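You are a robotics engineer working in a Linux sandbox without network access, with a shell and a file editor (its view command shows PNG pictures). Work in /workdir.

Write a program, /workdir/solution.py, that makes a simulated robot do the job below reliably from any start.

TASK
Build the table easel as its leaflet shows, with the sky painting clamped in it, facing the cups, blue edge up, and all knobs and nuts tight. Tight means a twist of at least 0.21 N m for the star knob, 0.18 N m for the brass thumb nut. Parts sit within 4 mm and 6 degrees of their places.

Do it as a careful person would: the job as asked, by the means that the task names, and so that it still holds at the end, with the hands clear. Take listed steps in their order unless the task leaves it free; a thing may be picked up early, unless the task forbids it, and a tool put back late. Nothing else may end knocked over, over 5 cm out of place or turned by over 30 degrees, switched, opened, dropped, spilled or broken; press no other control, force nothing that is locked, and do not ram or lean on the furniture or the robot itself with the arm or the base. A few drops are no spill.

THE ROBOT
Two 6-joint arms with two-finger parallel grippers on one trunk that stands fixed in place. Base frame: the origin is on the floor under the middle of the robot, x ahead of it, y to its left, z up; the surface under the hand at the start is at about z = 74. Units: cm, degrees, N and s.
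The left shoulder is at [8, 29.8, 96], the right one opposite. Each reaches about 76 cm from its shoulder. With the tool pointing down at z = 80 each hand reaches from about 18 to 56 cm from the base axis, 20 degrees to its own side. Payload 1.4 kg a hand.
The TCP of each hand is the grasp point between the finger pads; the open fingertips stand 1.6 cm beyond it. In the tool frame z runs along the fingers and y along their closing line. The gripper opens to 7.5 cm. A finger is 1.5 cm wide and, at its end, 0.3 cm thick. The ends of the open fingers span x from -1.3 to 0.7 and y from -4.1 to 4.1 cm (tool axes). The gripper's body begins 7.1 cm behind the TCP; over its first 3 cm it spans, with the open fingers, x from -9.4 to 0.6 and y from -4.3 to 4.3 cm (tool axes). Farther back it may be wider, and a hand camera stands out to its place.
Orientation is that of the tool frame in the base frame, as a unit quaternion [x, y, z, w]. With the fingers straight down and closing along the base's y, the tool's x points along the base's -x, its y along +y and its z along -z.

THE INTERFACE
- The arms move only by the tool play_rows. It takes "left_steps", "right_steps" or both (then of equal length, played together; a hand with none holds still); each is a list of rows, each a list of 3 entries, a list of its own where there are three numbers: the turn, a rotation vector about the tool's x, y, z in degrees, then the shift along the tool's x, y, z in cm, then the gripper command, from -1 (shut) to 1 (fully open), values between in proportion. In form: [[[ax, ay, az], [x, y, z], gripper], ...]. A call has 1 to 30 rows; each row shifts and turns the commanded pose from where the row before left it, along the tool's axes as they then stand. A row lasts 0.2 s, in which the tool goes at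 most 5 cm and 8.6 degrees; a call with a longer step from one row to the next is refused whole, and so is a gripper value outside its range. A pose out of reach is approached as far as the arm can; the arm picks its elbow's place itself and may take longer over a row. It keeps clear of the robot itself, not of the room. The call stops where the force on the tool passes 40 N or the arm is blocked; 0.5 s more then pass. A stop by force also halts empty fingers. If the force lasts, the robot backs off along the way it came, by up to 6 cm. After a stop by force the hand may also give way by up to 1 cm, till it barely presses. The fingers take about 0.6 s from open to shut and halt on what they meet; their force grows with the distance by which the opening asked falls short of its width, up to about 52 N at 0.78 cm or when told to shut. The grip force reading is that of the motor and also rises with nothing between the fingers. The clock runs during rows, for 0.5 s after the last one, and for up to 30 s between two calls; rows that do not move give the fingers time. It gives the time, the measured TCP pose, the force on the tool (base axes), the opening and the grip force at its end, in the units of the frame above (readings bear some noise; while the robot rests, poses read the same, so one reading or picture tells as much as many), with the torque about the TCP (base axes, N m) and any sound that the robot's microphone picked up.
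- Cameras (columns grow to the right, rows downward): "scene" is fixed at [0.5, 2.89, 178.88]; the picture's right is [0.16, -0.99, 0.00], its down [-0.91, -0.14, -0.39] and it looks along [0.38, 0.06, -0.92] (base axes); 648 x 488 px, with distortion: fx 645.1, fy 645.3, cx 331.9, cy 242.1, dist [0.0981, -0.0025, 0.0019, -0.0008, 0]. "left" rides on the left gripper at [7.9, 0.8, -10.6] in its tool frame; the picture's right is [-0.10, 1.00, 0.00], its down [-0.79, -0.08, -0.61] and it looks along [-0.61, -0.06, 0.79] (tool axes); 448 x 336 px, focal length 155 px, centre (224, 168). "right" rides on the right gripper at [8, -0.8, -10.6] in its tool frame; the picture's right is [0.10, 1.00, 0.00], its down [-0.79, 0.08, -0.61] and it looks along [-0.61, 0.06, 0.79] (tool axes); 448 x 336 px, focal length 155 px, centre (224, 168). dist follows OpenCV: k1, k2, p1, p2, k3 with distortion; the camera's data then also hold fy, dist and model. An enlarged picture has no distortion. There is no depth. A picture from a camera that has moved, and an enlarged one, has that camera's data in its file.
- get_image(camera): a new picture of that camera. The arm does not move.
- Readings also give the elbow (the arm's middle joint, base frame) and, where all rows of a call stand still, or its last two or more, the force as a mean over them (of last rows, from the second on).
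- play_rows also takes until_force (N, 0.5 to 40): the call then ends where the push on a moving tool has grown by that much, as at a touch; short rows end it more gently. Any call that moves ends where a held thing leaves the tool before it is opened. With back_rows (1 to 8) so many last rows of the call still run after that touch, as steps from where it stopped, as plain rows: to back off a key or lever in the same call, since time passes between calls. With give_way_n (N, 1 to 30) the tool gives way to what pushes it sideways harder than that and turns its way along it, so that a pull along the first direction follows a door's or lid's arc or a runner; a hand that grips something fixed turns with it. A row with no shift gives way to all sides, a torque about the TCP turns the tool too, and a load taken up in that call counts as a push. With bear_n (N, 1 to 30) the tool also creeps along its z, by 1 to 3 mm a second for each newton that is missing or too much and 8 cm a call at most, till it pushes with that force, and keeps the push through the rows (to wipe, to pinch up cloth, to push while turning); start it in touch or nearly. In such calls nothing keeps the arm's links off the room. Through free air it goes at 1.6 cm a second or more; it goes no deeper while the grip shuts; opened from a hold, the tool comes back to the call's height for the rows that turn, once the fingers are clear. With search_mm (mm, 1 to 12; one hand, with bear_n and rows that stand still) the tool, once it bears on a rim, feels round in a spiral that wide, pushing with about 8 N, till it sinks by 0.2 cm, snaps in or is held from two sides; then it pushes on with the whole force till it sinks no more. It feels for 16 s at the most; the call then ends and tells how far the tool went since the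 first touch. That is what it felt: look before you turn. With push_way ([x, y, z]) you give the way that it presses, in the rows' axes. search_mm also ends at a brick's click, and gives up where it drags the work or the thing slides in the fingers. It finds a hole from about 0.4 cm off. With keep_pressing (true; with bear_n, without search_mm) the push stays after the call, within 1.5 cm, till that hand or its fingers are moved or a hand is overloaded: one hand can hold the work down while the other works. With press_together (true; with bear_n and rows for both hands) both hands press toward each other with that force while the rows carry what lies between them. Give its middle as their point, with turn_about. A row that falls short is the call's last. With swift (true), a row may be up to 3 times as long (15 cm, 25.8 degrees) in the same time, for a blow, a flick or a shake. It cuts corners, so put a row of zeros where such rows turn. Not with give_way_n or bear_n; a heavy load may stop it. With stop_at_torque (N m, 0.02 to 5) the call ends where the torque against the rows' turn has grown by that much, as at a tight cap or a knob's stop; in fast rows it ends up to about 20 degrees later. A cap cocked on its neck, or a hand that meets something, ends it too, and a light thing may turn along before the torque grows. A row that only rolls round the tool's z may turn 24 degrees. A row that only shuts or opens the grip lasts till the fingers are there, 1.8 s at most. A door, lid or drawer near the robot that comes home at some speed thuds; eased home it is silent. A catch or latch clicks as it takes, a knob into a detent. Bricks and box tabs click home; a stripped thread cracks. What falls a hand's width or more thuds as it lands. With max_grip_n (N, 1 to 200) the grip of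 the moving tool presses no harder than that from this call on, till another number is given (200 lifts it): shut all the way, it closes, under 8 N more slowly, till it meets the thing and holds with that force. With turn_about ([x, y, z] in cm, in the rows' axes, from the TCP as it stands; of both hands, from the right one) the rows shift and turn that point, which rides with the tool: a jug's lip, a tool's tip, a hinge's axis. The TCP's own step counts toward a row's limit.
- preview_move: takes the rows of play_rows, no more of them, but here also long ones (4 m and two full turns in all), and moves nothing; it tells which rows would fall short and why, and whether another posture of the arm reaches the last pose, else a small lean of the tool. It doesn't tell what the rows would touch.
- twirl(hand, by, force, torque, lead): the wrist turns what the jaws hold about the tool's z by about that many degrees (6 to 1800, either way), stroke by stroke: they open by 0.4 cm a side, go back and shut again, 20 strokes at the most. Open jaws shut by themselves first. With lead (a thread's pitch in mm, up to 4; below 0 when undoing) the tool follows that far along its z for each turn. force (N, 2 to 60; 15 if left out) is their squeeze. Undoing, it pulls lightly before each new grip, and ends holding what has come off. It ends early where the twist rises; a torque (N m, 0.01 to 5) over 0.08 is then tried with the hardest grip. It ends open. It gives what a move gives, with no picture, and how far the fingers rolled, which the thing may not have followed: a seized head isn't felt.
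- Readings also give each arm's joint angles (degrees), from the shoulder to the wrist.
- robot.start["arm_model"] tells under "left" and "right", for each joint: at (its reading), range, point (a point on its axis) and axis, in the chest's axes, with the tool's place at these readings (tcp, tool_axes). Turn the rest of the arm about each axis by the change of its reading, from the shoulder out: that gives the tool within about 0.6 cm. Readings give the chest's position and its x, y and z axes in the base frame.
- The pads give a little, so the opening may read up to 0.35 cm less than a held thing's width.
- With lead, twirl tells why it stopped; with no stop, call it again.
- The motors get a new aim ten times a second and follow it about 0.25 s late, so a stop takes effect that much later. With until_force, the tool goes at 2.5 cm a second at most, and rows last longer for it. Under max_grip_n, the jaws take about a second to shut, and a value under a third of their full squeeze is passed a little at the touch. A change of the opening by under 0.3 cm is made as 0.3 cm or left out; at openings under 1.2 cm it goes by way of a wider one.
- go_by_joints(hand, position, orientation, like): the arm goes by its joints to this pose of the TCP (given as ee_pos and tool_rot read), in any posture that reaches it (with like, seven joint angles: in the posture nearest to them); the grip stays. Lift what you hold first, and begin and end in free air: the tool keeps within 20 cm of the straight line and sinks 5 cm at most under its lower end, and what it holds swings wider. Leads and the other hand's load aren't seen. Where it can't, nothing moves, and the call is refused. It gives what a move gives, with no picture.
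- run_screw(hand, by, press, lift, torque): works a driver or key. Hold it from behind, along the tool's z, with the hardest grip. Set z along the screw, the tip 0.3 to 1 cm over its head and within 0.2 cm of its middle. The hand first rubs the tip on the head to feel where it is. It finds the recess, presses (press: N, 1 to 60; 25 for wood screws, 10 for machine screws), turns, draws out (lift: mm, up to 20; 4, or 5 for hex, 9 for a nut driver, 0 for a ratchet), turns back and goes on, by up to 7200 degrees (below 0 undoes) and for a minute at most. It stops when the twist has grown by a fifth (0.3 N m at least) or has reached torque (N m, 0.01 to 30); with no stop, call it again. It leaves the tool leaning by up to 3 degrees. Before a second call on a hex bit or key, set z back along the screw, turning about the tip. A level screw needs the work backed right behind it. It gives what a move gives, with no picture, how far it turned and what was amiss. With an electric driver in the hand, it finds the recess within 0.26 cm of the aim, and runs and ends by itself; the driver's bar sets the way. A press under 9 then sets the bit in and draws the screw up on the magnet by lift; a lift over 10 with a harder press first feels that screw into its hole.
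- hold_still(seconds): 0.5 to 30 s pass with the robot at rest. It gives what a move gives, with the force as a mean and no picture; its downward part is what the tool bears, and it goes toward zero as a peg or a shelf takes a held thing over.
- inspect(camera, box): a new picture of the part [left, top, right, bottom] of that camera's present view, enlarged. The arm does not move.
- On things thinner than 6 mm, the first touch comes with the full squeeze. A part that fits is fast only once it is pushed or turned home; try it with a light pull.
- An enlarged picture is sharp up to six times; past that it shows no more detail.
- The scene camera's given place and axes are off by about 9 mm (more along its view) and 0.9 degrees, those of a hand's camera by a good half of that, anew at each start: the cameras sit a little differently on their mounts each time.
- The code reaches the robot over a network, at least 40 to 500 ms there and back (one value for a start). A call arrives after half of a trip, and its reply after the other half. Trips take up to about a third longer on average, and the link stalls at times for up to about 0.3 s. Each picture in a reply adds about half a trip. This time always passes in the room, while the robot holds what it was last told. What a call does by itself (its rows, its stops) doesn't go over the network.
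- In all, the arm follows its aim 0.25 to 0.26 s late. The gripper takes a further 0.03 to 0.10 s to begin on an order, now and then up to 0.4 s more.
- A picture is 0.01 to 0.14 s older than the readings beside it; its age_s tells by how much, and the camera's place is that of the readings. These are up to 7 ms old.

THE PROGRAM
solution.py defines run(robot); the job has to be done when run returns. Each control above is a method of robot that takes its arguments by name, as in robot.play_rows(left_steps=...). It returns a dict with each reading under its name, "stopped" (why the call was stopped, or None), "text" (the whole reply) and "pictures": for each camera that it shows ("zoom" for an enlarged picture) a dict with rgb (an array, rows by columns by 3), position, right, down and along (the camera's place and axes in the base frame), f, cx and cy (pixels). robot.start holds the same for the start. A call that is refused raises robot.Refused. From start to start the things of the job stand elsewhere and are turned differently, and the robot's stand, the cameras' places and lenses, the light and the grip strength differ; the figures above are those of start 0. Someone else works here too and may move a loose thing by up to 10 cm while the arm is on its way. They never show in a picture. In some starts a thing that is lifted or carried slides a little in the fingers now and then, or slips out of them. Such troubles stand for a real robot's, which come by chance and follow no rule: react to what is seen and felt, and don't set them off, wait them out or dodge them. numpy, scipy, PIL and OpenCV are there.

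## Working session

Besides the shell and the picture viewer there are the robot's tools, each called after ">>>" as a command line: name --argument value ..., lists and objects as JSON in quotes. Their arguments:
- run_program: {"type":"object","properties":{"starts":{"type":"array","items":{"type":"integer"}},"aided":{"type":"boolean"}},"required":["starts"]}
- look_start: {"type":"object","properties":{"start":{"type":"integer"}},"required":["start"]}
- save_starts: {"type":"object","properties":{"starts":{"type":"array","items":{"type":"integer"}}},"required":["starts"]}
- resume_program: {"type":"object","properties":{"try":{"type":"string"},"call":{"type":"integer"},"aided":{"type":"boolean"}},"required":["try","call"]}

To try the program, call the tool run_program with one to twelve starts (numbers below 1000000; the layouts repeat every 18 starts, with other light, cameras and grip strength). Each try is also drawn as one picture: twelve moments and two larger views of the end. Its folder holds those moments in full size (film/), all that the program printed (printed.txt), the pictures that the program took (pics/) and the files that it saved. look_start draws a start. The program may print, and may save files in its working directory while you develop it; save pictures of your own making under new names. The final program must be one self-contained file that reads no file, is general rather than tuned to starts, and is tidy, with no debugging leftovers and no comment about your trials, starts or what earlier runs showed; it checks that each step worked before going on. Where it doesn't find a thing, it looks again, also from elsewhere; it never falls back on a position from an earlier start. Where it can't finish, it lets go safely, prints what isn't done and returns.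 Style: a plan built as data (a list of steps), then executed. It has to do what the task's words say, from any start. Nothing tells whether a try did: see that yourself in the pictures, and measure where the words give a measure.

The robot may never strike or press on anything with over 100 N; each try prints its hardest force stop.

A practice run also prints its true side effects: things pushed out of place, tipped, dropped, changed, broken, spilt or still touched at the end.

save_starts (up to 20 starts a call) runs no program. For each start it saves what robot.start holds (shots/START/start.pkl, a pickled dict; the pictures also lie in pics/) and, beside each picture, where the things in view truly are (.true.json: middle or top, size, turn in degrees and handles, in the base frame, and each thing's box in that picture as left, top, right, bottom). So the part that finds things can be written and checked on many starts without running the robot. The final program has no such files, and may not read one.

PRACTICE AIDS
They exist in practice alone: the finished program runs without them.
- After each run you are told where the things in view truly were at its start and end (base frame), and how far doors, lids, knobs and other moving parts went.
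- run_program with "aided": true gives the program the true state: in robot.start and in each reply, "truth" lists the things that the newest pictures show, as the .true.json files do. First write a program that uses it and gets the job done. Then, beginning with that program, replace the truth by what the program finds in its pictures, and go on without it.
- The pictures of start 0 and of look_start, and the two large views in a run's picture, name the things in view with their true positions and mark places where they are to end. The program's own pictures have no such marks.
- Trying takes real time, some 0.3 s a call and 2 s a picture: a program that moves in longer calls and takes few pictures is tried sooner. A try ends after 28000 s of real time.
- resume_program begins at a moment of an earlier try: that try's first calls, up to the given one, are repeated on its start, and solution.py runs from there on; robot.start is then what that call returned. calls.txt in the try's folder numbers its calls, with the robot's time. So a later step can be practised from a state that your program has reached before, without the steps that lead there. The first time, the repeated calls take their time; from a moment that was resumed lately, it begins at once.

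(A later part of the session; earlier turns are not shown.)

```bash
cd /workdir; cat src/j_grasp.py src/k_carry.py
```

```text
# ---------------------------------------------------------------- choosing how to hold a part

class Grasp:
    """The tool in a part's axes, the part's width between the pads, the opening to come with, and a cost."""

    def __init__(self, pose, width, opening, cost):
        self.pose, self.width, self.opening, self.cost = pose, width, opening, cost


def pinch(point, pitch, level, depth=0.7):
    """The tool with the point between its pads, depth beyond the TCP, raised or lowered till the fingers reach the level."""
    G = tool_at(point, 0, pitch) @ shift(-0.1, 0, -depth)
    return shift(z=level - apply(G, FINGERS[1].corners)[:, 2].min()) @ G


def across(width, opening, places, level, pitches, extra=0):
    """Grasps across a part that lies along x, from both of its ends' sides; the first place and pitch are the best."""
    return [Grasp(turn(Z, yaw) @ pinch((x, 0, 0), pitch, level), width, opening,
                  extra + abs(x - places[0]) / 4 + abs(pitch - pitches[0]) / 30)
            for yaw in (0, 180) for x in places for pitch in pitches]


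def about(width, opening, level, pitches, extra=0):
    """Grasps of a round part; the first pitch is the best."""
    return [Grasp(pinch((0, 0, 0), pitch, level), width, opening, extra + abs(pitch - pitches[0]) / 20) for pitch in pitches]


def moved(T, grasps):
    return [Grasp(T @ g.pose, g.width, g.opening, g.cost) for g in grasps]


def turns(step):
    return np.array([turn(Z, angle) for angle in range(0, 360, step)])


ROUND, TWO_WAYS, ONE_WAY = turns(15), turns(180), turns(360)
LAID = turn(X, 90) @ turn(Z, 90)
BY_SOCKET = [Grasp(shift(x=k * 8.97) @ turn(Z, 90) @ shift(x=-0.25) @ pinch((0, 0, 0), pitch, BEAM - 0.85, 1.3), 6.07, 7.2, 6)
             for k in (-1, 1) for pitch in (-12, -20)]
Handling = collections.namedtuple("Handling", "turns squeeze grasps")
HANDLING = {
    "base": Handling(ONE_WAY, 200, moved(shift(0, STUD_Y, BOARD), across(4, 5.6, (0,), 0.6, (0, 15, -15, 30)))),
    "beam": Handling(TWO_WAYS, 200, across(4, 5.0, (0,), 1.4, (0, 15, 30, -15))[:4] + BY_SOCKET),
    "knob": Handling(ROUND, 200, about(3.05, 4.4, 0.25, (0, 15, 30, 45, -15))),
    "upright": Handling(TWO_WAYS, 200, [Grasp(LAID @ pinch((z, 0, 0), pitch, -0.55), 1.8, 2.6, abs(z - 9) / 3 + abs(pitch + 20) / 15)
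                                       for z in (9, 11, 13) for pitch in (-30, -20, -12, 0)]),
    "peg": Handling(ROUND, 200, about(1.4, 2.8, 3.05, (-30, -42, -20, -10, 0, 15, 30, 45))),
    "ledge": Handling(ONE_WAY, 200, across(5.6, 6.8, (-8.9,), 0.2, (47, 43, 51)) + across(5.6, 6.8, (0, -4), 0.3, (0, 20, -20))),
    "painting": Handling(ONE_WAY, 30, across(1.8, 3.4, (0, -4), 11.2, (20, 32, 45)) + across(1.8, 3.4, (-7.5,), 11.0, (45, 60), 2)),
    "clamp": Handling(ONE_WAY, 200, across(5.8, 7.0, (0, -3, -5.5), 0.3, (15, 0, 30, 45))),
    "rail": Handling(TWO_WAYS, 200, across(2.4, 3.8, (0, -2.5, -5), 0.2, (15, 0, 30, 45))[:12]),
    "nut": Handling(ROUND, 200, about(2.6, 4.0, 0.3, (25, 35, 45, 12, 0, -15))),
    "cup": Handling(ROUND, 12, about(4.2, 5.8, 1.6, (30, 45, 15, 0, -15))),
}
NUDGE, YIELDING = 0.9, ("beam", "upright", "ledge", "clamp", "rail", "knob", "nut", "cup")
LIFT = np.array([shift(z=height) for height in (4.5, 2, 0)])
Option = collections.namedtuple("Option", "cost arm grasp pose")


def strain(arm, tools):
    """How hard runs of tool poses (along the last axis but two) are on the arm; infinite where it can't do them."""
    q = inverse(arm.side, tools)
    lens = (tools @ arm.camera.local[:, 3])[..., :3]
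    barred = (STAND.distance(lens.reshape(-1, 3)).reshape(lens.shape[:-1]) < 1.5) | (lens[..., 2] < TABLE + 1.2)
    least = np.where(barred, -1, slack(q)).min(-1)
    return np.where(least < 0, np.inf, np.maximum(0, 30 - least) ** 2 / 120 + np.abs(q[..., -1, 4:]) @ (1 / 90, 1 / 200))


def ease(arm, held, kind, poses, offsets):
    """The cost of this grasp for each of the part's poses and each of its like turns, obstacles aside."""
    return strain(arm, offsets @ (poses[..., None, :, :] @ HANDLING[kind].turns @ held.pose)[..., None, :, :])


def only_nudges(arm, qs, gap, obstacles):
    """Whether the fingertips go free, so that their sloping backs at most edge a loose part aside."""
    firm = [body for body in obstacles if body.parent or body.kind not in YIELDING]
    tips = np.vstack([cloud[cloud[:, 2] > 0.8] + (0, way * gap / 2, 0) for way, cloud in FINGER_CLOUDS.items()])
    tips = np.vstack([apply(arm.tool_of(links(arm.side, q)), tips) for q in qs])
    return clearance(tips, obstacles, floor=0) > 0.15 and arm.room(qs, gap, firm, floor=TABLE - 0.6) > 0


def best_turn(arm, held, kind, T, offsets, obstacles):
    """The best of the like turns of a part at T for this grasp, with the hand going through the offsets."""
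    best, costs = Option(math.inf, arm, held, None), ease(arm, held, kind, T, offsets)
    for k in np.argsort(costs):
        if costs[k] >= best.cost:
            break
        qs = [arm.joints_for(offset @ T @ HANDLING[kind].turns[k] @ held.pose, 1) for offset in offsets]
        if slack(np.array(qs)).min() < 2:
            continue
        room = arm.room(qs[-1:], held.opening, obstacles, floor=TABLE - 0.6)
        if room > -NUDGE:
            room = min(room, arm.room(qs[:-1], held.opening, obstacles, floor=TABLE - 0.6))
        cost = costs[k] + 4 * max(0, 0.7 - room)
        if cost < best.cost and (room > 0 or room > -NUDGE and only_nudges(arm, qs, held.opening, obstacles)):
            best = Option(cost, arm, held, T @ HANDLING[kind].turns[k])
    return best


def options(arms, kind, T, offsets, obstacles):
    """For each arm and grasp that can serve, the best way to hold a part at T."""
    found = (best_turn(arm, held, kind, T, offsets, obstacles) for arm in arms for held in HANDLING[kind].grasps)
    return {(option.arm, option.grasp): option for option in found if option.pose is not None}


def best_pair(picks, puts):
    """The cost, pick and put of the best grasp that serves at both ends."""
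    pairs = [(picks[key].cost + puts[key].cost + key[1].cost, picks[key], puts[key]) for key in picks if key in puts]
    return min(pairs, key=lambda pair: pair[0], default=(math.inf, None, None))


TIPS = np.array([(0.68, 0, 1.55), (-0.35, 0, 1.4)])
TOUCHES = np.array([tool_at((0, 0, 0), yaw, pitch) @ turn(Z, roll) for yaw in range(-90, 91, 15)
                    for pitch in (-25, -12, 0, 20, 40, 52, 60, 70) for roll in (0, -60, 60, -90, 90)])


def best_touch(arms, points, normal, moves, part, obstacles):
    """The arm and tool pose for setting shut fingertips on one of these points of a part, and going through the moves."""
    tips = TIPS @ TOUCHES[:, :3, :3].transpose(0, 2, 1)
    tips = tips[np.arange(len(tips)), (tips @ normal).argmin(1)]
    tools = np.array([shift(*(point - tip)) @ R for point in points for R, tip in zip(TOUCHES, tips)])
    slants = np.degrees(np.arccos(np.clip(-tools[:, :3, 2] @ normal, -1, 1)))
    offsets = np.array([shift(*move) for move in moves])
    costs = np.array([strain(arm, offsets @ tools[:, None]) + np.where(slants < 66, slants / 15, np.inf) for arm in arms])
    for i, k in np.argwhere(np.isfinite(costs))[np.argsort(costs[np.isfinite(costs)])][:300]:
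        arm = arms[i]
        qs = np.array([arm.joints_for(offset @ tools[k], 1) for offset in offsets])
        if slack(qs).min() > 1.5 and arm.room(qs, 0, obstacles) > 0.2:
            if arm.room([arm.joints_for(shift(*(0.4 * normal)) @ tools[k])], 0, [part]) > 0:
                return arm, tools[k]
    return None, None


# ---------------------------------------------------------------- picking up, carrying and putting down

RELAY = 8.0
FIRM = Body("table", None, np.eye(4))
APRON = Shape().box(both(14), (-10, 8), (0, 30))


def reach_of(body, margin=0.6):
    """The corners of a box round the body."""
    lo, hi = body.bounds()
    return box_corners(lo - margin, hi + margin)


def close_up(part):
    """What to enlarge when looking at a part: nothing for a big one."""
    return reach_of(part) if np.ptp(part.shape.corners, axis=0).max() < 6 else None


def ghost(kind, T):
    """A part where it is yet to come."""
    return Body(kind, SHAPES[kind], T, FIRM)


class Carrier(Scout):
    """Moves the parts about on the table."""

    def engage(self, arm):
        self.park(self.other(arm))

    def fixed_things(self, but=()):
        return [thing for thing in self.things if thing not in but and thing.chain()[-1].kind != "tool"] + self.fixtures

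    def loose(self, kind):
        return [thing for thing in self.things if thing.kind == kind and thing.parent is None]

    def picks(self, part, obstacles):
        """The ways to take hold of a part, or the one way in which it is held."""
        for arm in self.arms:
            if arm.load is part:
                return {(arm, arm.grasp): Option(0.0, arm, arm.grasp, None)}
        return options(self.arms, part.kind, part.T, LIFT, [body for body in obstacles if part not in body.chain()])

    def free_spots(self, part, poses, obstacles, margin):
        """Which of the poses keep the part on the table and leave the margin between it and the obstacles."""
        P = ((poses[:, None, :3, :3] @ part.shape.cloud(2.0)[:, :, None])[..., 0] + poses[:, None, :3, 3]).reshape(-1, 3)
        return ((distances(P, obstacles) > margin) & self.clutter.bears(P)).reshape(len(poses), -1).all(1)

    def plan_relay(self, part, puts, now, then):
        """The cost, pick and put of a move on the table after which the part can be taken with a grasp of puts."""
        now, then = ([body for body in bodies if body is not part] for bodies in (now, then))
        picks, best = self.picks(part, now), (math.inf, None, None)
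        if not picks or not puts:
            return best
        yaws = range(0, 360 // len(HANDLING[part.kind].turns), 15)
        spots = np.array([on_table(x, y, yaw) @ REST[part.kind] for x in range(21, 58, 3) for y in range(-39, 52, 3) for yaw in yaws])
        ends = []
        for found in (picks, puts):
            keys = sorted(found, key=lambda key: found[key].cost + key[1].cost)
            keys = [key for arm in self.arms for key in [key for key in keys if key[0] is arm][:4]]
            ends.append((keys, np.array([found[key].cost + key[1].cost + ease(*key, part.kind, spots, LIFT[::2]).min(1) for key in keys])))
        costs = ends[0][1].min(0) + ends[1][1].min(0) + np.linalg.norm(spots[:, :3, 3] - part.T[:3, 3], axis=1) / 40
        order = np.argsort(costs)[:np.isfinite(costs).sum()]
        if len(order):
            order = order[self.free_spots(part, spots[order], now + then + [Body("room", APRON, self.base.T)], 2.2)]
        for k in order[:80]:
            if costs[k] > best[0] - 1:
                break
            give, take = (keys[each[:, k].argmin()] for keys, each in ends)
            put = best_turn(*give, part.kind, spots[k], LIFT, now)
            cost = picks[give].cost + give[1].cost + put.cost + puts[take].cost + take[1].cost
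            if cost < best[0]:
                best = min(best, (cost + best_turn(*take, part.kind, spots[k], LIFT, then).cost, picks[give], put), key=lambda item: item[0])
        return best

    def clasp(self, arm, part, held):
        self.shut(arm, HANDLING[part.kind].squeeze)
        if abs(arm.gap - held.width + 0.1) > 0.45:
            self.open(arm, held.opening)
            self.withdraw(arm)
            raise Trouble("the fingers did not close on the %s" % part.kind)
        part.parent, part.local, arm.load, arm.grasp = arm.tool, inv(held.pose), part, held
        self.doubt.reset(part, IN_HAND)

    def release(self, arm, parent, T, doubt):
        part = arm.load
        self.open(arm, min(arm.grasp.opening, arm.grasp.width + 1.3))
        arm.load, part.parent = None, parent
        part.place(T)
        self.doubt.reset(part, doubt)

    def withdraw(self, arm, far=4.0):
        """Draw the open hand off along the freest line."""
        T, best = arm.tool.T, (-math.inf, None)
        for way in (Z, -T[:3, 2], unit(Z - T[:3, 2]), -unit(T[:3, 2] * (1, 1, 0))):
            qs = np.array([arm.joints_for(shift(*(way * d)) @ T, 1) for d in np.linspace(0, far, 5)[1:]])
            if slack(qs).min() > 0:
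                rooms = [arm.room([q], arm.gap, self.obstacles(arm), floor=TABLE - 1) for q in qs]
                best = max(best, (min(rooms) + 0.2 * rooms[-1], tuple(way)))
        if best[1] is None or self.glide(arm, shift(*(far * np.array(best[1]))) @ T):
            raise Trouble("the %s hand can't draw back" % arm.side)

    def close_in(self, arm, goal, look, close, looks=2):
        """Bring the tool to the pose that goal() tells, till a look confirms it."""
        for _ in range(looks):
            self.settle(arm, goal(), close=close)
            look()
            far, angle = gap_between(arm.tool.T, goal())
            note("align", fmt(inv(goal()) @ arm.tool.T))
            if far < close and angle < 6 * close:
                return
        self.settle(arm, goal(), close=close)

    def pick(self, part, option):
        arm, held = option.arm, option.grasp
        if arm.load is part:
            return
        G = inv(part.T) @ option.pose @ held.pose
        self.engage(arm)
        self.open(arm, held.opening)
        planned = part.T
        self.travel(arm, LIFT[0] @ part.T @ G)
        self.look(arm, close_up(part), part)
        if gap_between(planned, part.T)[0] > 1.2:
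            raise Trouble("the %s has been shifted" % part.kind)
        above = np.clip(part.bounds()[1][2] + 0.4 - apply(part.T @ G, TIPS)[:, 2].min(), 1.4, 3.0)
        self.close_in(arm, lambda: shift(z=above) @ part.T @ G, lambda: self.look(arm, close_up(part), part), 0.18, 1)
        self.settle(arm, part.T @ G, 0.6, 0.12)
        overhung = STAND.corners[:, 0].max() + 0.7 - part.bounds()[0][0]
        self.clasp(arm, part, held)
        if overhung > 0:
            self.glide(arm, shift(overhung, 0, 0.4) @ arm.tool.T, 0.5)
        self.glide(arm, LIFT[0] @ arm.tool.T)
        self.look(arm, close_up(part))
        note("lifted", fmt(held.pose @ part.local))

    def feed(self, arm, goal, start, end, rows, wiggle=0.0, **options):
        """Carry the held part from goal(start) to goal(end), trembling, and with its tip playing about by wiggle."""
        steps = np.arange(1, rows + 1)
        sizes = np.minimum(1, np.minimum(steps, rows - steps) / 3)
        asides = wiggle * sizes[:, None] * np.c_[np.sin(steps * np.pi / 3), 0.6 * np.sin(steps * np.pi / 7)]
        aims = [self.reading_for(arm, goal(start + (end - start) * min(1, k / (rows - 2)), aside) @ inv(arm.load.local))
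                for k, aside in zip(steps, asides)]
        return self.play(arm, self.shaken(arm, aims, 0.8 * sizes), **options)

    def put_down(self, arm, T):
        part = arm.load
        self.travel(arm, LIFT[0] @ T @ inv(part.local))
        self.doubt.widen(part, IN_HAND)
        self.close_in(arm, lambda: shift(z=1.0) @ T @ inv(part.local), lambda: self.look(arm, close_up(part)), 0.25)
        self.feed(arm, lambda height, aside: shift(z=height) @ T, 1.0, -0.15, 8)
        self.release(arm, None, T, LYING * (1.5, 0.3, 0.3))
        self.withdraw(arm)
        self.look(arm, close_up(part), part)

    def shift_part(self, part, pick, put):
        note("shift", part.kind, pick.arm.side, HANDLING[part.kind].grasps.index(pick.grasp), fmt(put.pose))
        self.pick(part, pick)
        self.put_down(pick.arm, put.pose)

    def touch(self, part, points, normal, moves, obstacles):
        """Set shut fingertips on one of these points of a part (in its own axes), and move them by the steps given."""
        ways = [3 * normal] + moves + [moves[-1] + 2 * normal]
        arm, T = best_touch(self.arms, apply(part.T, points), normal, ways, part, [body for body in obstacles if body is not part])
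        if arm is None:
            raise Trouble("no finger can get at the %s" % part.kind)
        note("touch", part.kind, arm.side, fmt(T), np.round(moves, 1).tolist())
        G, root = inv(part.T) @ T, part.chain()[-1]
        self.engage(arm)
        self.open(arm, 0.0)
        self.travel(arm, shift(*ways[0]) @ T)
        self.look(arm, close_up(part), root)
        self.close_in(arm, lambda: shift(*(0.8 * normal)) @ part.T @ G, lambda: self.look(arm, close_up(part), root), 0.15, 1)
        T = part.T @ G
        for move in moves:
            self.glide(arm, shift(*move) @ T, 0.3)
        self.glide(arm, shift(*(3 * normal)) @ arm.tool.T)
        return arm

    def drag(self, part):
        """Draw a part that no grasp can reach over the table, by a fingertip on its top, to where one can."""
        others = self.fixed_things([part])
        shoulder = min((links(arm.side, arm.q)[0][:3, 3] for arm in self.arms), key=lambda p: np.linalg.norm(p - part.T[:3, 3]))
        inward = heading(pose(np.c_[shoulder - part.T[:3, 3], Y, Z])) if part.T[0, 3] > 40 else 0.0
        for far, aside in itertools.product((3, 4, 5, 6.5, 8), (0, 25, -25, 50, -50)):
            move = far * turn(Z, inward + aside)[:3, 0]
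            way = np.array([shift(*(move * s)) @ part.T for s in (0.4, 0.7, 1.0)])
            if self.free_spots(part, way, [body for body in others if body is not self.fixtures[0]], 0.4).all() and any(
                    option.cost < 12 for option in options(self.arms, part.kind, shift(*(-0.15 * move)) @ way[-1], LIFT, others).values()):
                top = apply(inv(REST[part.kind]), [(0, 0, part.bounds()[1][2] - TABLE)])
                arm = self.touch(part, top, Z, [-0.35 * Z, move - 0.35 * Z], others)
                part.local = way[-1]
                self.doubt.reset(part, LYING * (6, 0.8, 0.8))
                return self.look(arm, close_up(part), part)
        raise Trouble("no hand can get at the %s" % part.kind)
```

```bash
cd /workdir; cat src/l_build.py src/z_run.py
```

```text
# ---------------------------------------------------------------- putting the easel together

# A seat: the part's pose in the base's axes, the way out, how far out the part first meets its mate, how far it is
# pushed at the first try, how far out it stays till it is screwed down, and the uprights that it hangs on.
Seat = collections.namedtuple("Seat", "kind pose way depth bite rest posts")
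FOOT = BOARD + BEAM - SOCKET
PEG_Z = FOOT + CROSS_HOLE
LEDGE_Z = PEG_Z + 0.7
CANVAS_Z = LEDGE_Z + LEDGE
CLAMP_Z = CANVAS_Z + 12.3
RAIL_Z = FOOT + POST_TOP
TIP_Z = FOOT + POST_TIP
SEATS = {"foot beam": Seat("beam", shift(0, STUD_Y, BOARD), Z, STUD_TOP - BOARD, 0.8, 0, ()),
         "ledge": Seat("ledge", shift(0, STUD_Y - LEDGE_Y, LEDGE_Z), Z, TIP_Z - LEDGE_Z, 3.6, 0, (-1, 1)),
         "painting": Seat("painting", shift(0, STUD_Y - 1.85, CANVAS_Z), Z, 1.8, 0.8, 0, (-1, 1)),
         "top clamp": Seat("clamp", shift(0, STUD_Y - CLAMP_Y, CLAMP_Z), Z, TIP_Z - CLAMP_Z, 4.0, 0, (-1, 1)),
         "head rail": Seat("rail", shift(0, STUD_Y, RAIL_Z), Z, TIP_Z - RAIL_Z, 0.8, 0, (-1, 1))}
for hand, sign in (("left", -1), ("right", 1)):
    SEATS |= {hand + " knob": Seat("knob", shift(sign * STUD_X, STUD_Y, BOARD + BEAM), Z, STUD_TOP - BOARD - BEAM, 0.95, 0.75, ()),
              hand + " upright": Seat("upright", shift(sign * POST_X, STUD_Y, FOOT), Z, SOCKET, 0.8, 0, ()),
              hand + " peg": Seat("peg", shift(sign * POST_X, STUD_Y + PEG_SHANK - 0.9, PEG_Z) @ turn(X, 90), -Y, PEG_SHANK, 0.8, 0, (sign,)),
              hand + " nut": Seat("nut", shift(sign * POST_X, STUD_Y, RAIL_Z + 1.2), Z, TIP_Z - RAIL_Z - 1.2, 0.6, 0.6, (sign,)),
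              hand + " cup": Seat("cup", shift(sign * WELL_X, WELL_Y, BOARD - WELL_DEPTH), Z, WELL_DEPTH, 0.8, 0, ())}
TRIALS = np.array([(0, 0), (0, 0)] + [(r * math.cos(a), r * math.sin(a)) for r, first in ((0.11, 0), (0.2, 30))
                                      for a in np.radians(first + np.array([270, 90, 330, 150, 210, 30]))])
MOUTH = {"knob": 3.0, "nut": 2.5, "peg": 2.5, "upright": 3.0, "cup": 3.5}
SWAYING = ("upright", "peg", "ledge", "painting", "clamp", "rail", "nut")


def way_in(seat, base):
    """The offsets through which a part comes to its seat."""
    return np.array([shift(*(base[:3, :3] @ seat.way * out)) for out in np.linspace(seat.depth + 1.2, seat.rest, 3 + int(seat.depth / 5))])


class Builder(Carrier):
    """Sets the parts into their seats."""

    def __init__(self, robot):
        super().__init__(robot)
        self.posts, self.seated = {}, {}

    def site(self, seat, out=0.0):
        """Where the seat's part belongs when it is this far out of its seat, going by how the uprights truly stand."""
        T = shift(*(seat.way * out)) @ seat.pose
        height = min(T[2, 3] - FOOT, POST_TIP)
        posts = [(k, self.posts[k]) for k in seat.posts if k in self.posts]
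        if posts:
            off = np.array([apply(post.local, (0, 0, height)) - (k * POST_X, STUD_Y, FOOT + height) for k, post in posts])
            yaw = math.degrees((off[1, 1] - off[0, 1]) / (2 * POST_X)) if len(off) == 2 else wrap(heading(posts[0][1].local), 180)
            T = shift(*off.mean(0)) @ turn(Z, yaw, (np.mean(seat.posts) * POST_X, STUD_Y, 0)) @ T
        return self.base.T @ T

    def out_of(self, seat, part):
        return float((inv(self.base.T)[:3, :3] @ (part.T - self.site(seat))[:3, 3]) @ seat.way)

    def puts(self, seat, obstacles):
        return options(self.arms, seat.kind, self.site(seat), way_in(seat, self.base.T), obstacles)

    def jolt(self, size=1.0):
        """The easel may have slid, and its uprights swayed with all that they bear, under a touch."""
        self.doubt.widen(self.base, size * LYING * (1.5, 0.4, 0.4))
        sway, size = {}, min(size, 1)
        for thing in self.seated.values():
            if thing.kind in SWAYING:
                height, post = thing.local[2, 3] - FOOT, thing.kind == "upright"
                sway[thing] = size * math.radians(0.7) * np.array([(1, 0), (0, post), (0, 0), (0, height), (-height, 0), (0, 0)])
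                own = play((0.5, 0.5, 0.3)) * (0.3 if "top clamp" in self.seated else 1) if post else play((0.6, 0.3, 0.2), 0.03)
                self.doubt.widen(thing, size * own)
        self.doubt.widen_together(sway)

    # -- making room

    def plan_place(self, seats):
        """Where the easel had best stand for the work that is left: the cost, a pick and a put."""
        others = [body for body in self.fixed_things() if self.base not in body.chain()]
        parts = {kind: iter(self.loose(kind)) for kind in HANDLING}
        jobs = [(seat, self.picks(next(parts[seat.kind]), others)) for seat in seats]
        here, picks = self.base.T, self.picks(self.base, others)
        spots = np.array([on_table(x, y, yaw) for x in range(32, 47, 2) for y in range(-8, 27, 2) for yaw in range(-130, -49, 10)])
        spots = np.r_[[here], spots[self.free_spots(self.base, spots, others, 1.5)]]
        totals = 2 * np.min([np.full(len(spots), np.inf)] + [ease(*key, "base", spots, LIFT)[:, 0] for key in picks], 0) + 5
        totals[0] = 0

        def fetching(seat, key, found):
            return key[1].cost + (min(found[key].cost, RELAY) if key in found else RELAY + 20 * (seat.kind == "painting"))

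        for seat, found in jobs:
            runs = np.array([shift(*(seat.way * out)) @ seat.pose for out in (seat.depth + 1.2, 0)])
            totals += np.minimum(40, np.min([fetching(seat, (arm, held), found) + strain(
                arm, spots[:, None, None] @ runs @ HANDLING[seat.kind].turns[::2, None] @ held.pose).min(1)
                for arm in self.arms for held in HANDLING[seat.kind].grasps], 0))
        best = (math.inf, None, None)
        for _ in range(12):
            k = totals.argmin()
            if totals[k] > best[0] - 3:
                break
            cost, pick, put = best_pair(picks, options(self.arms, "base", spots[k], LIFT, others)) if k else (0, None, None)
            cost += 5 * (k > 0)
            ghosts = [ghost(thing.kind, spots[k] @ inv(here) @ thing.T) for thing in self.things if self.base in thing.chain()]
            each = []
            for seat, found in jobs:
                if cost < best[0]:
                    puts = options(self.arms, seat.kind, spots[k] @ seat.pose, way_in(seat, spots[k]), others + ghosts)
                    each.append(min([40] + [put.cost + fetching(seat, key, found) for key, put in puts.items()]))
                    cost += each[-1]
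                    ghosts.append(ghost(seat.kind, spots[k] @ seat.pose))
            note("place", fmt(spots[k]), round(totals[k], 1), round(cost, 1), np.round(each, 1))
            best = min(best, (cost, pick, put), key=lambda item: item[0])
            totals[np.r_[k == 0, np.abs(spots[1:] - spots[k])[:, :2].max(1) @ (10, 0, 0, 1) < 3]] = np.inf
        return best

    def face_easel(self, names):
        """Stand the easel where the hands can get at these seats."""
        _, pick, put = self.plan_place([SEATS[name] for name in names])
        if pick:
            self.shift_part(self.base, pick, put)

    def lay_ready(self, names):
        """Lay out afresh those parts that could not go straight from where they lie into these seats."""
        parts, ghosts, used = {kind: iter(self.loose(kind)) for kind in HANDLING}, [], []
        for seat in (SEATS[name] for name in names):
            part = next(parts[seat.kind])
            then = self.fixed_things(used + [part]) + ghosts
            puts = self.puts(seat, then)
            direct = best_pair(self.picks(part, then), puts)[0]
            if direct > RELAY + 2 and seat.kind != "painting":
                cost, pick, put = self.plan_relay(part, puts, self.fixed_things(), then)
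                note("relay", seat.kind, round(direct, 1), round(cost, 1))
                if cost + 5 < direct:
                    self.shift_part(part, pick, put)
            ghosts.append(ghost(seat.kind, self.site(seat)))
            used.append(part)

    def fetch(self, seat):
        """Take hold of a part in a way that will serve at the seat; returns the hold that it is to have there."""
        for _ in range(4):
            parts = [arm.load for arm in self.arms if arm.load] or self.loose(seat.kind)
            now, puts = self.fixed_things(), {part: self.puts(seat, self.fixed_things([part])) for part in parts}
            cost, pick, put, part = min((best_pair(self.picks(part, now), puts[part]) + (part,) for part in parts), key=lambda item: item[0])
            if pick:
                note("choose", seat.kind, round(cost, 1), pick.arm.side, HANDLING[seat.kind].grasps.index(pick.grasp))
                self.pick(part, pick)
                return put
            if not any(puts.values()) or seat.kind == "painting":
                break
            _, pick, put, part = min((self.plan_relay(part, puts[part], now, now) + (part,) for part in parts), key=lambda item: item[0])
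            if pick:
                self.shift_part(part, pick, put)
            elif part.parent is None:
                self.drag(part)
        raise Trouble("no hand can bring the %s to its seat" % seat.kind)

    # -- fitting

    def insert(self, arm, seat, spin):
        """Bring the held part to its seat, find the way in and push it home."""
        part, level = arm.load, seat.kind == "peg"

        def goal(out, aside=(0, 0)):
            return self.site(seat, out) @ shift(*(trial + aside)) @ spin

        def look(jolt=0.0):
            self.jolt(jolt)
            mouth = self.site(seat, seat.depth)[:3, 3]
            self.look(arm, box_corners(mouth - MOUTH[seat.kind], mouth + MOUTH[seat.kind]) if seat.kind in MOUTH else None, self.base)
            note("seen", round(self.out_of(seat, part), 2), fmt(inv(goal(0)) @ part.T), fmt(self.base.T))
            return self.out_of(seat, part)

        def back_out(far):
            out = self.out_of(seat, part)
            self.glide(arm, shift(*(self.base.T[:3, :3] @ seat.way * max(0, seat.depth + far - out))) @ arm.tool.T, 0.6)

        trial, inside = TRIALS[0], seat.depth - seat.bite
        self.travel(arm, goal(seat.depth + 1.2) @ inv(part.local))
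        self.doubt.widen(part, IN_HAND)
        look(0.3)
        try:
            if gap_between(part.T, goal(seat.depth + 1.2))[0] > 0.6:
                self.close_in(arm, lambda: goal(seat.depth + 1.2) @ inv(part.local), look, 0.3, 1)
            for trial in TRIALS:
                self.close_in(arm, lambda: goal(seat.depth + 0.35) @ inv(part.local), look, 0.1)
                self.feed(arm, goal, seat.depth + 0.35, inside, 30 if level else 10 + int(3 * seat.bite), 0.25 * level)
                note("entry", trial, inside, self.out_of(seat, part), fmt(inv(goal(0)) @ part.T))
                entered = max(inside, seat.rest) + (0.45 if level else 0.3)
                if self.out_of(seat, part) > entered - 0.1 and not seat.posts:
                    way = -inv(arm.tool.T)[:3, :3] @ self.base.T[:3, :3] @ seat.way
                    self.play(arm, [arm.aim] * 3, bear_n=5, search_mm=4, push_way=way.round(3).tolist())
                    arm.aim = arm.reading
                    note("felt", self.out_of(seat, part), fmt(inv(goal(0)) @ part.T))
                out = look(1.0)
                if out < entered:
                    break
                back_out(0.6)
            else:
                raise Trouble("the %s does not go in" % part.kind)
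            trial = TRIALS[0]
            for _ in range(10):
                if out < seat.rest + 0.2:
                    return
                stop = out - (1.3 if level else 5)
                stop = stop if stop > seat.rest + 0.4 else seat.rest - 0.2
                if level:
                    stopped = self.feed(arm, goal, out, stop, 30, 0.2)
                else:
                    arm.aim = arm.reading
                    stopped = self.feed(arm, goal, out, stop, 6 + int(3 * (out - stop)), until_force=12)
                note("down", stopped and stopped[:40], self.out_of(seat, part), fmt(inv(goal(0)) @ part.T))
                out = look(0.5)
                if stop < seat.rest and out < seat.rest + {"peg": 0.2, "clamp": 0.95}.get(seat.kind, 0.35):
                    return
            raise Trouble("the %s does not go home" % part.kind)
        except Trouble:
            if arm.load:
                back_out(1.5)
            raise

    def mount(self, name):
        """Fetch a part and leave it in the named seat."""
        seat = SEATS[name]
        if name not in self.seated:
            put = self.fetch(seat)
            arm, part = put.arm, put.arm.load
            spin = min(HANDLING[seat.kind].turns, key=lambda T: gap_between(self.site(seat) @ T, put.pose)[1])
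            self.insert(arm, seat, spin)
            doubt = play(1, (0.03, 0.03, 0.1)) if seat.kind == "upright" else play((1.2, 0.5, 0.5), (0.08, 0.08, 0.2))
            self.release(arm, self.base, self.site(seat, self.out_of(seat, part)) @ spin, doubt)
            self.jolt(0.5)
            self.seated[name] = part
            if seat.kind == "upright":
                self.posts[np.sign(seat.pose[0, 3])] = part
            self.withdraw(arm)
            shares = self.look(arm, close_up(part), self.base)
            note("seated", name, fmt(inv(self.site(seat) @ spin) @ part.T), shares.get(part), truths(self, seat.kind))
        self.snug(seat, self.seated[name])

    def snug(self, seat, part):
        """See that a part which has been let go sits at the bottom of its seat, and coax it there if it doesn't."""
        for trial in range(6):
            out = self.out_of(seat, part)
            if out < seat.rest + 0.27:
                return
            if seat.kind == "clamp" and trial % 3 != 2:
                painting, front = self.seated["painting"], -self.base.T[:3, 1]
                points = [(x, -0.9, z) for z in (9.5, 8) for x in (0, -4, 4)]
                arm = self.touch(painting, points, front, [-(0.9 + 0.15 * trial) * front], self.fixed_things())
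            else:
                top = {"peg": [(0, 0, PEG_LENGTH)], "upright": [(0, 0, POST_TIP)], "cup": [(x, 0, 3.4) for x in both(2.1)],
                       "ledge": [(x, -2.3, 3.97) for x in (0, -3, 3)], "clamp": [(0, CLAMP_Y, 2.3)]}
                way = self.base.T[:3, :3] @ seat.way
                points = top.get(seat.kind, [(0, 0, part.shape.corners[:, 2].max())])
                arm = self.touch(part, points, way, [-(out - seat.rest + 0.15) * way], self.fixed_things())
            self.doubt.widen(part, 0.3 * np.r_[0, 0, 0, seat.way][:, None])
            self.jolt()
            self.look(arm, close_up(part), self.base)
            note("snug", round(self.out_of(seat, part), 2), truths(self, seat.kind))
        raise Trouble("the %s does not sit in its place" % part.kind)

    # -- screwing down

    def best_stroke(self, seat, part):
        """The arm, grasp and range of turn that serve best for turning a knob or nut on its stud."""
        best, obstacles, angles = (0, None), self.fixed_things([part]), np.arange(0, 360, 10)
        for arm, held in itertools.product(self.arms, HANDLING[part.kind].grasps):
            tools = np.array([[self.site(seat, out) @ turn(Z, angle) @ held.pose for out in (2.5, 0.1)] for angle in angles])
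            free = np.isfinite(strain(arm, tools))
            for k in np.flatnonzero(free):
                qs = np.array([arm.joints_for(T, 1) for T in tools[k]])
                free[k] = np.all(slack(qs) > (2, 7)) and arm.room(qs, held.opening, obstacles) > 0.1
            for first in range(len(angles)):
                n = len(list(itertools.takewhile(bool, np.roll(free, -first))))
                span = min(10 * (n - 1), 170)
                worth = span / (1 + 0.15 * held.cost) + n / 10
                if span >= 30 and worth > best[0]:
                    middle = angles[first] + 5 * (n - 1)
                    best = (worth, (arm, held, middle + span / 2, middle - span / 2))
        if best[1] is None:
            raise Trouble("no hand can turn the %s" % part.kind)
        return best[1]

    def swing(self, arm, seat, G, outs, angles, degrees, **options):
        """Swing the tool, which is at G in a part's axes, about the seat's stud; tells whether it was stopped."""
        steps = np.linspace(0, 1, 2 + int(abs(angles[1] - angles[0]) / 10))
        aims = [self.reading_for(arm, self.site(seat, np.interp(s, (0, 0.15, 1), outs)) @ turn(Z, np.interp(s, (0, 1), angles)) @ G)
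                for s in steps]
        return self.play(arm, paced([arm.aim] + aims, 3.0, degrees), swift=degrees > 8, **options)

    def tighten(self, name):
        """Screw a knob or nut down, stroke by stroke, till the twist has stopped the hand twice running."""
        seat, part = SEATS[name], self.seated[name]
        arm, held, start, end = self.best_stroke(seat, part)
        note("stroke", arm.side, fmt(held.pose), start, end)

        def ready(up=0.0):
            return self.site(seat, self.out_of(seat, part) + up) @ turn(Z, start) @ held.pose

        self.engage(arm)
        self.open(arm, held.opening)
        self.travel(arm, ready(2.5))
        self.look(arm, reach_of(part, 2), self.base)
        self.close_in(arm, ready, lambda: self.look(arm, reach_of(part, 3), self.base, False), 0.15, 1)
        stops, turned = 0, 0.0
        for _ in range(int(3600 / (start - end)) + 6):
            out, before = self.out_of(seat, part), heading(self.base.T)
            near = out < 0.2 or turned > 1650
            self.clasp(arm, part, held)
            press, drop = (0.3 if near else 0.0), (start - end) / 3200
            stopped = self.swing(arm, seat, held.pose, (out, out - press, out - press - drop), (start, end),
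                                 3.0 if stops else 5.0 if near else 13.0, stop_at_torque=TWIST[seat.kind] + 0.1 * (not near))
            reached = end + wrap(heading(inv(self.site(seat)) @ part.T) - end - 120) + 120
            turned += start - reached
            out = max(0.0, out - (start - reached) / 3200)
            self.release(arm, self.base, self.site(seat, out), play(0, (0.02, 0.02, 0.06)))
            self.jolt(0.4)
            self.swing(arm, seat, held.pose, (out, out, out), (reached, start), 18.0)
            self.look(arm, reach_of(part, 3), self.base, False)
            dragged = wrap(before - heading(self.base.T))
            note("turned", round(turned), round(start - reached), "out %.2f" % self.out_of(seat, part), "dragged %.1f" % dragged,
                 stopped and stopped[:70], fmt(inv(ready()) @ arm.tool.T), fmt(self.base.T))
            low = self.out_of(seat, part) < 0.25
            if low and (dragged > 5 or stopped and stops and start - reached < 35):
                note("tight", name, truths(self, seat.kind))
                return self.withdraw(arm)
            stops = stops + 1 if stopped and low else 0
            if gap_between(arm.tool.T, ready())[0] > 0.15:
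                self.settle(arm, ready(), close=0.15)
        self.withdraw(arm)
        raise Trouble("the %s does not get tight" % name)

    # -- ending

    def stand_clear(self):
        for arm in self.arms:
            self.park(arm)


TWIST = {"knob": 0.27, "nut": 0.25}


# ---------------------------------------------------------------- the plan

UPPER_WORKS = ["right upright", "left upright", "right peg", "left peg", "ledge", "painting", "top clamp", "head rail",
               "left nut", "right nut", "left cup", "right cup"]
PLAN = [
    ("survey",),
    ("mount", "foot beam"),
    ("mount", "left knob"), ("tighten", "left knob"),
    ("mount", "right knob"), ("tighten", "right knob"),
    ("face_easel", UPPER_WORKS), ("lay_ready", UPPER_WORKS),
    ("mount", "right upright"), ("mount", "left upright"),
    ("mount", "right peg"), ("mount", "left peg"),
    ("mount", "ledge"),
    ("mount", "painting"),
    ("mount", "top clamp"),
    ("mount", "head rail"),
    ("mount", "left nut"), ("tighten", "left nut"),
    ("mount", "right nut"), ("tighten", "right nut"),
    ("mount", "left cup"), ("mount", "right cup"),
    ("stand_clear",),
]
TRIES = 5


def attempt(builder, step):
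    """Carry out one step of the plan, with some new tries; returns what kept it from being done, if anything."""
    trouble = None
    for _ in range(TRIES):
        try:
            if isinstance(trouble, Lost):
                builder.find_again(trouble.body)
            getattr(builder, step[0])(*step[1:])
            return None
        except (Trouble, builder.robot.Refused) as error:
            trouble = error
            note("TROUBLE", step[0], error)
    return trouble


def run(robot):
    builder = begin(robot)
    for k, step in enumerate(PLAN):
        if not checkpoint(builder, k, step):
            continue
        trouble = attempt(builder, step)
        if trouble:
            print("Not done:", step, trouble)
            return
    print("done")
```

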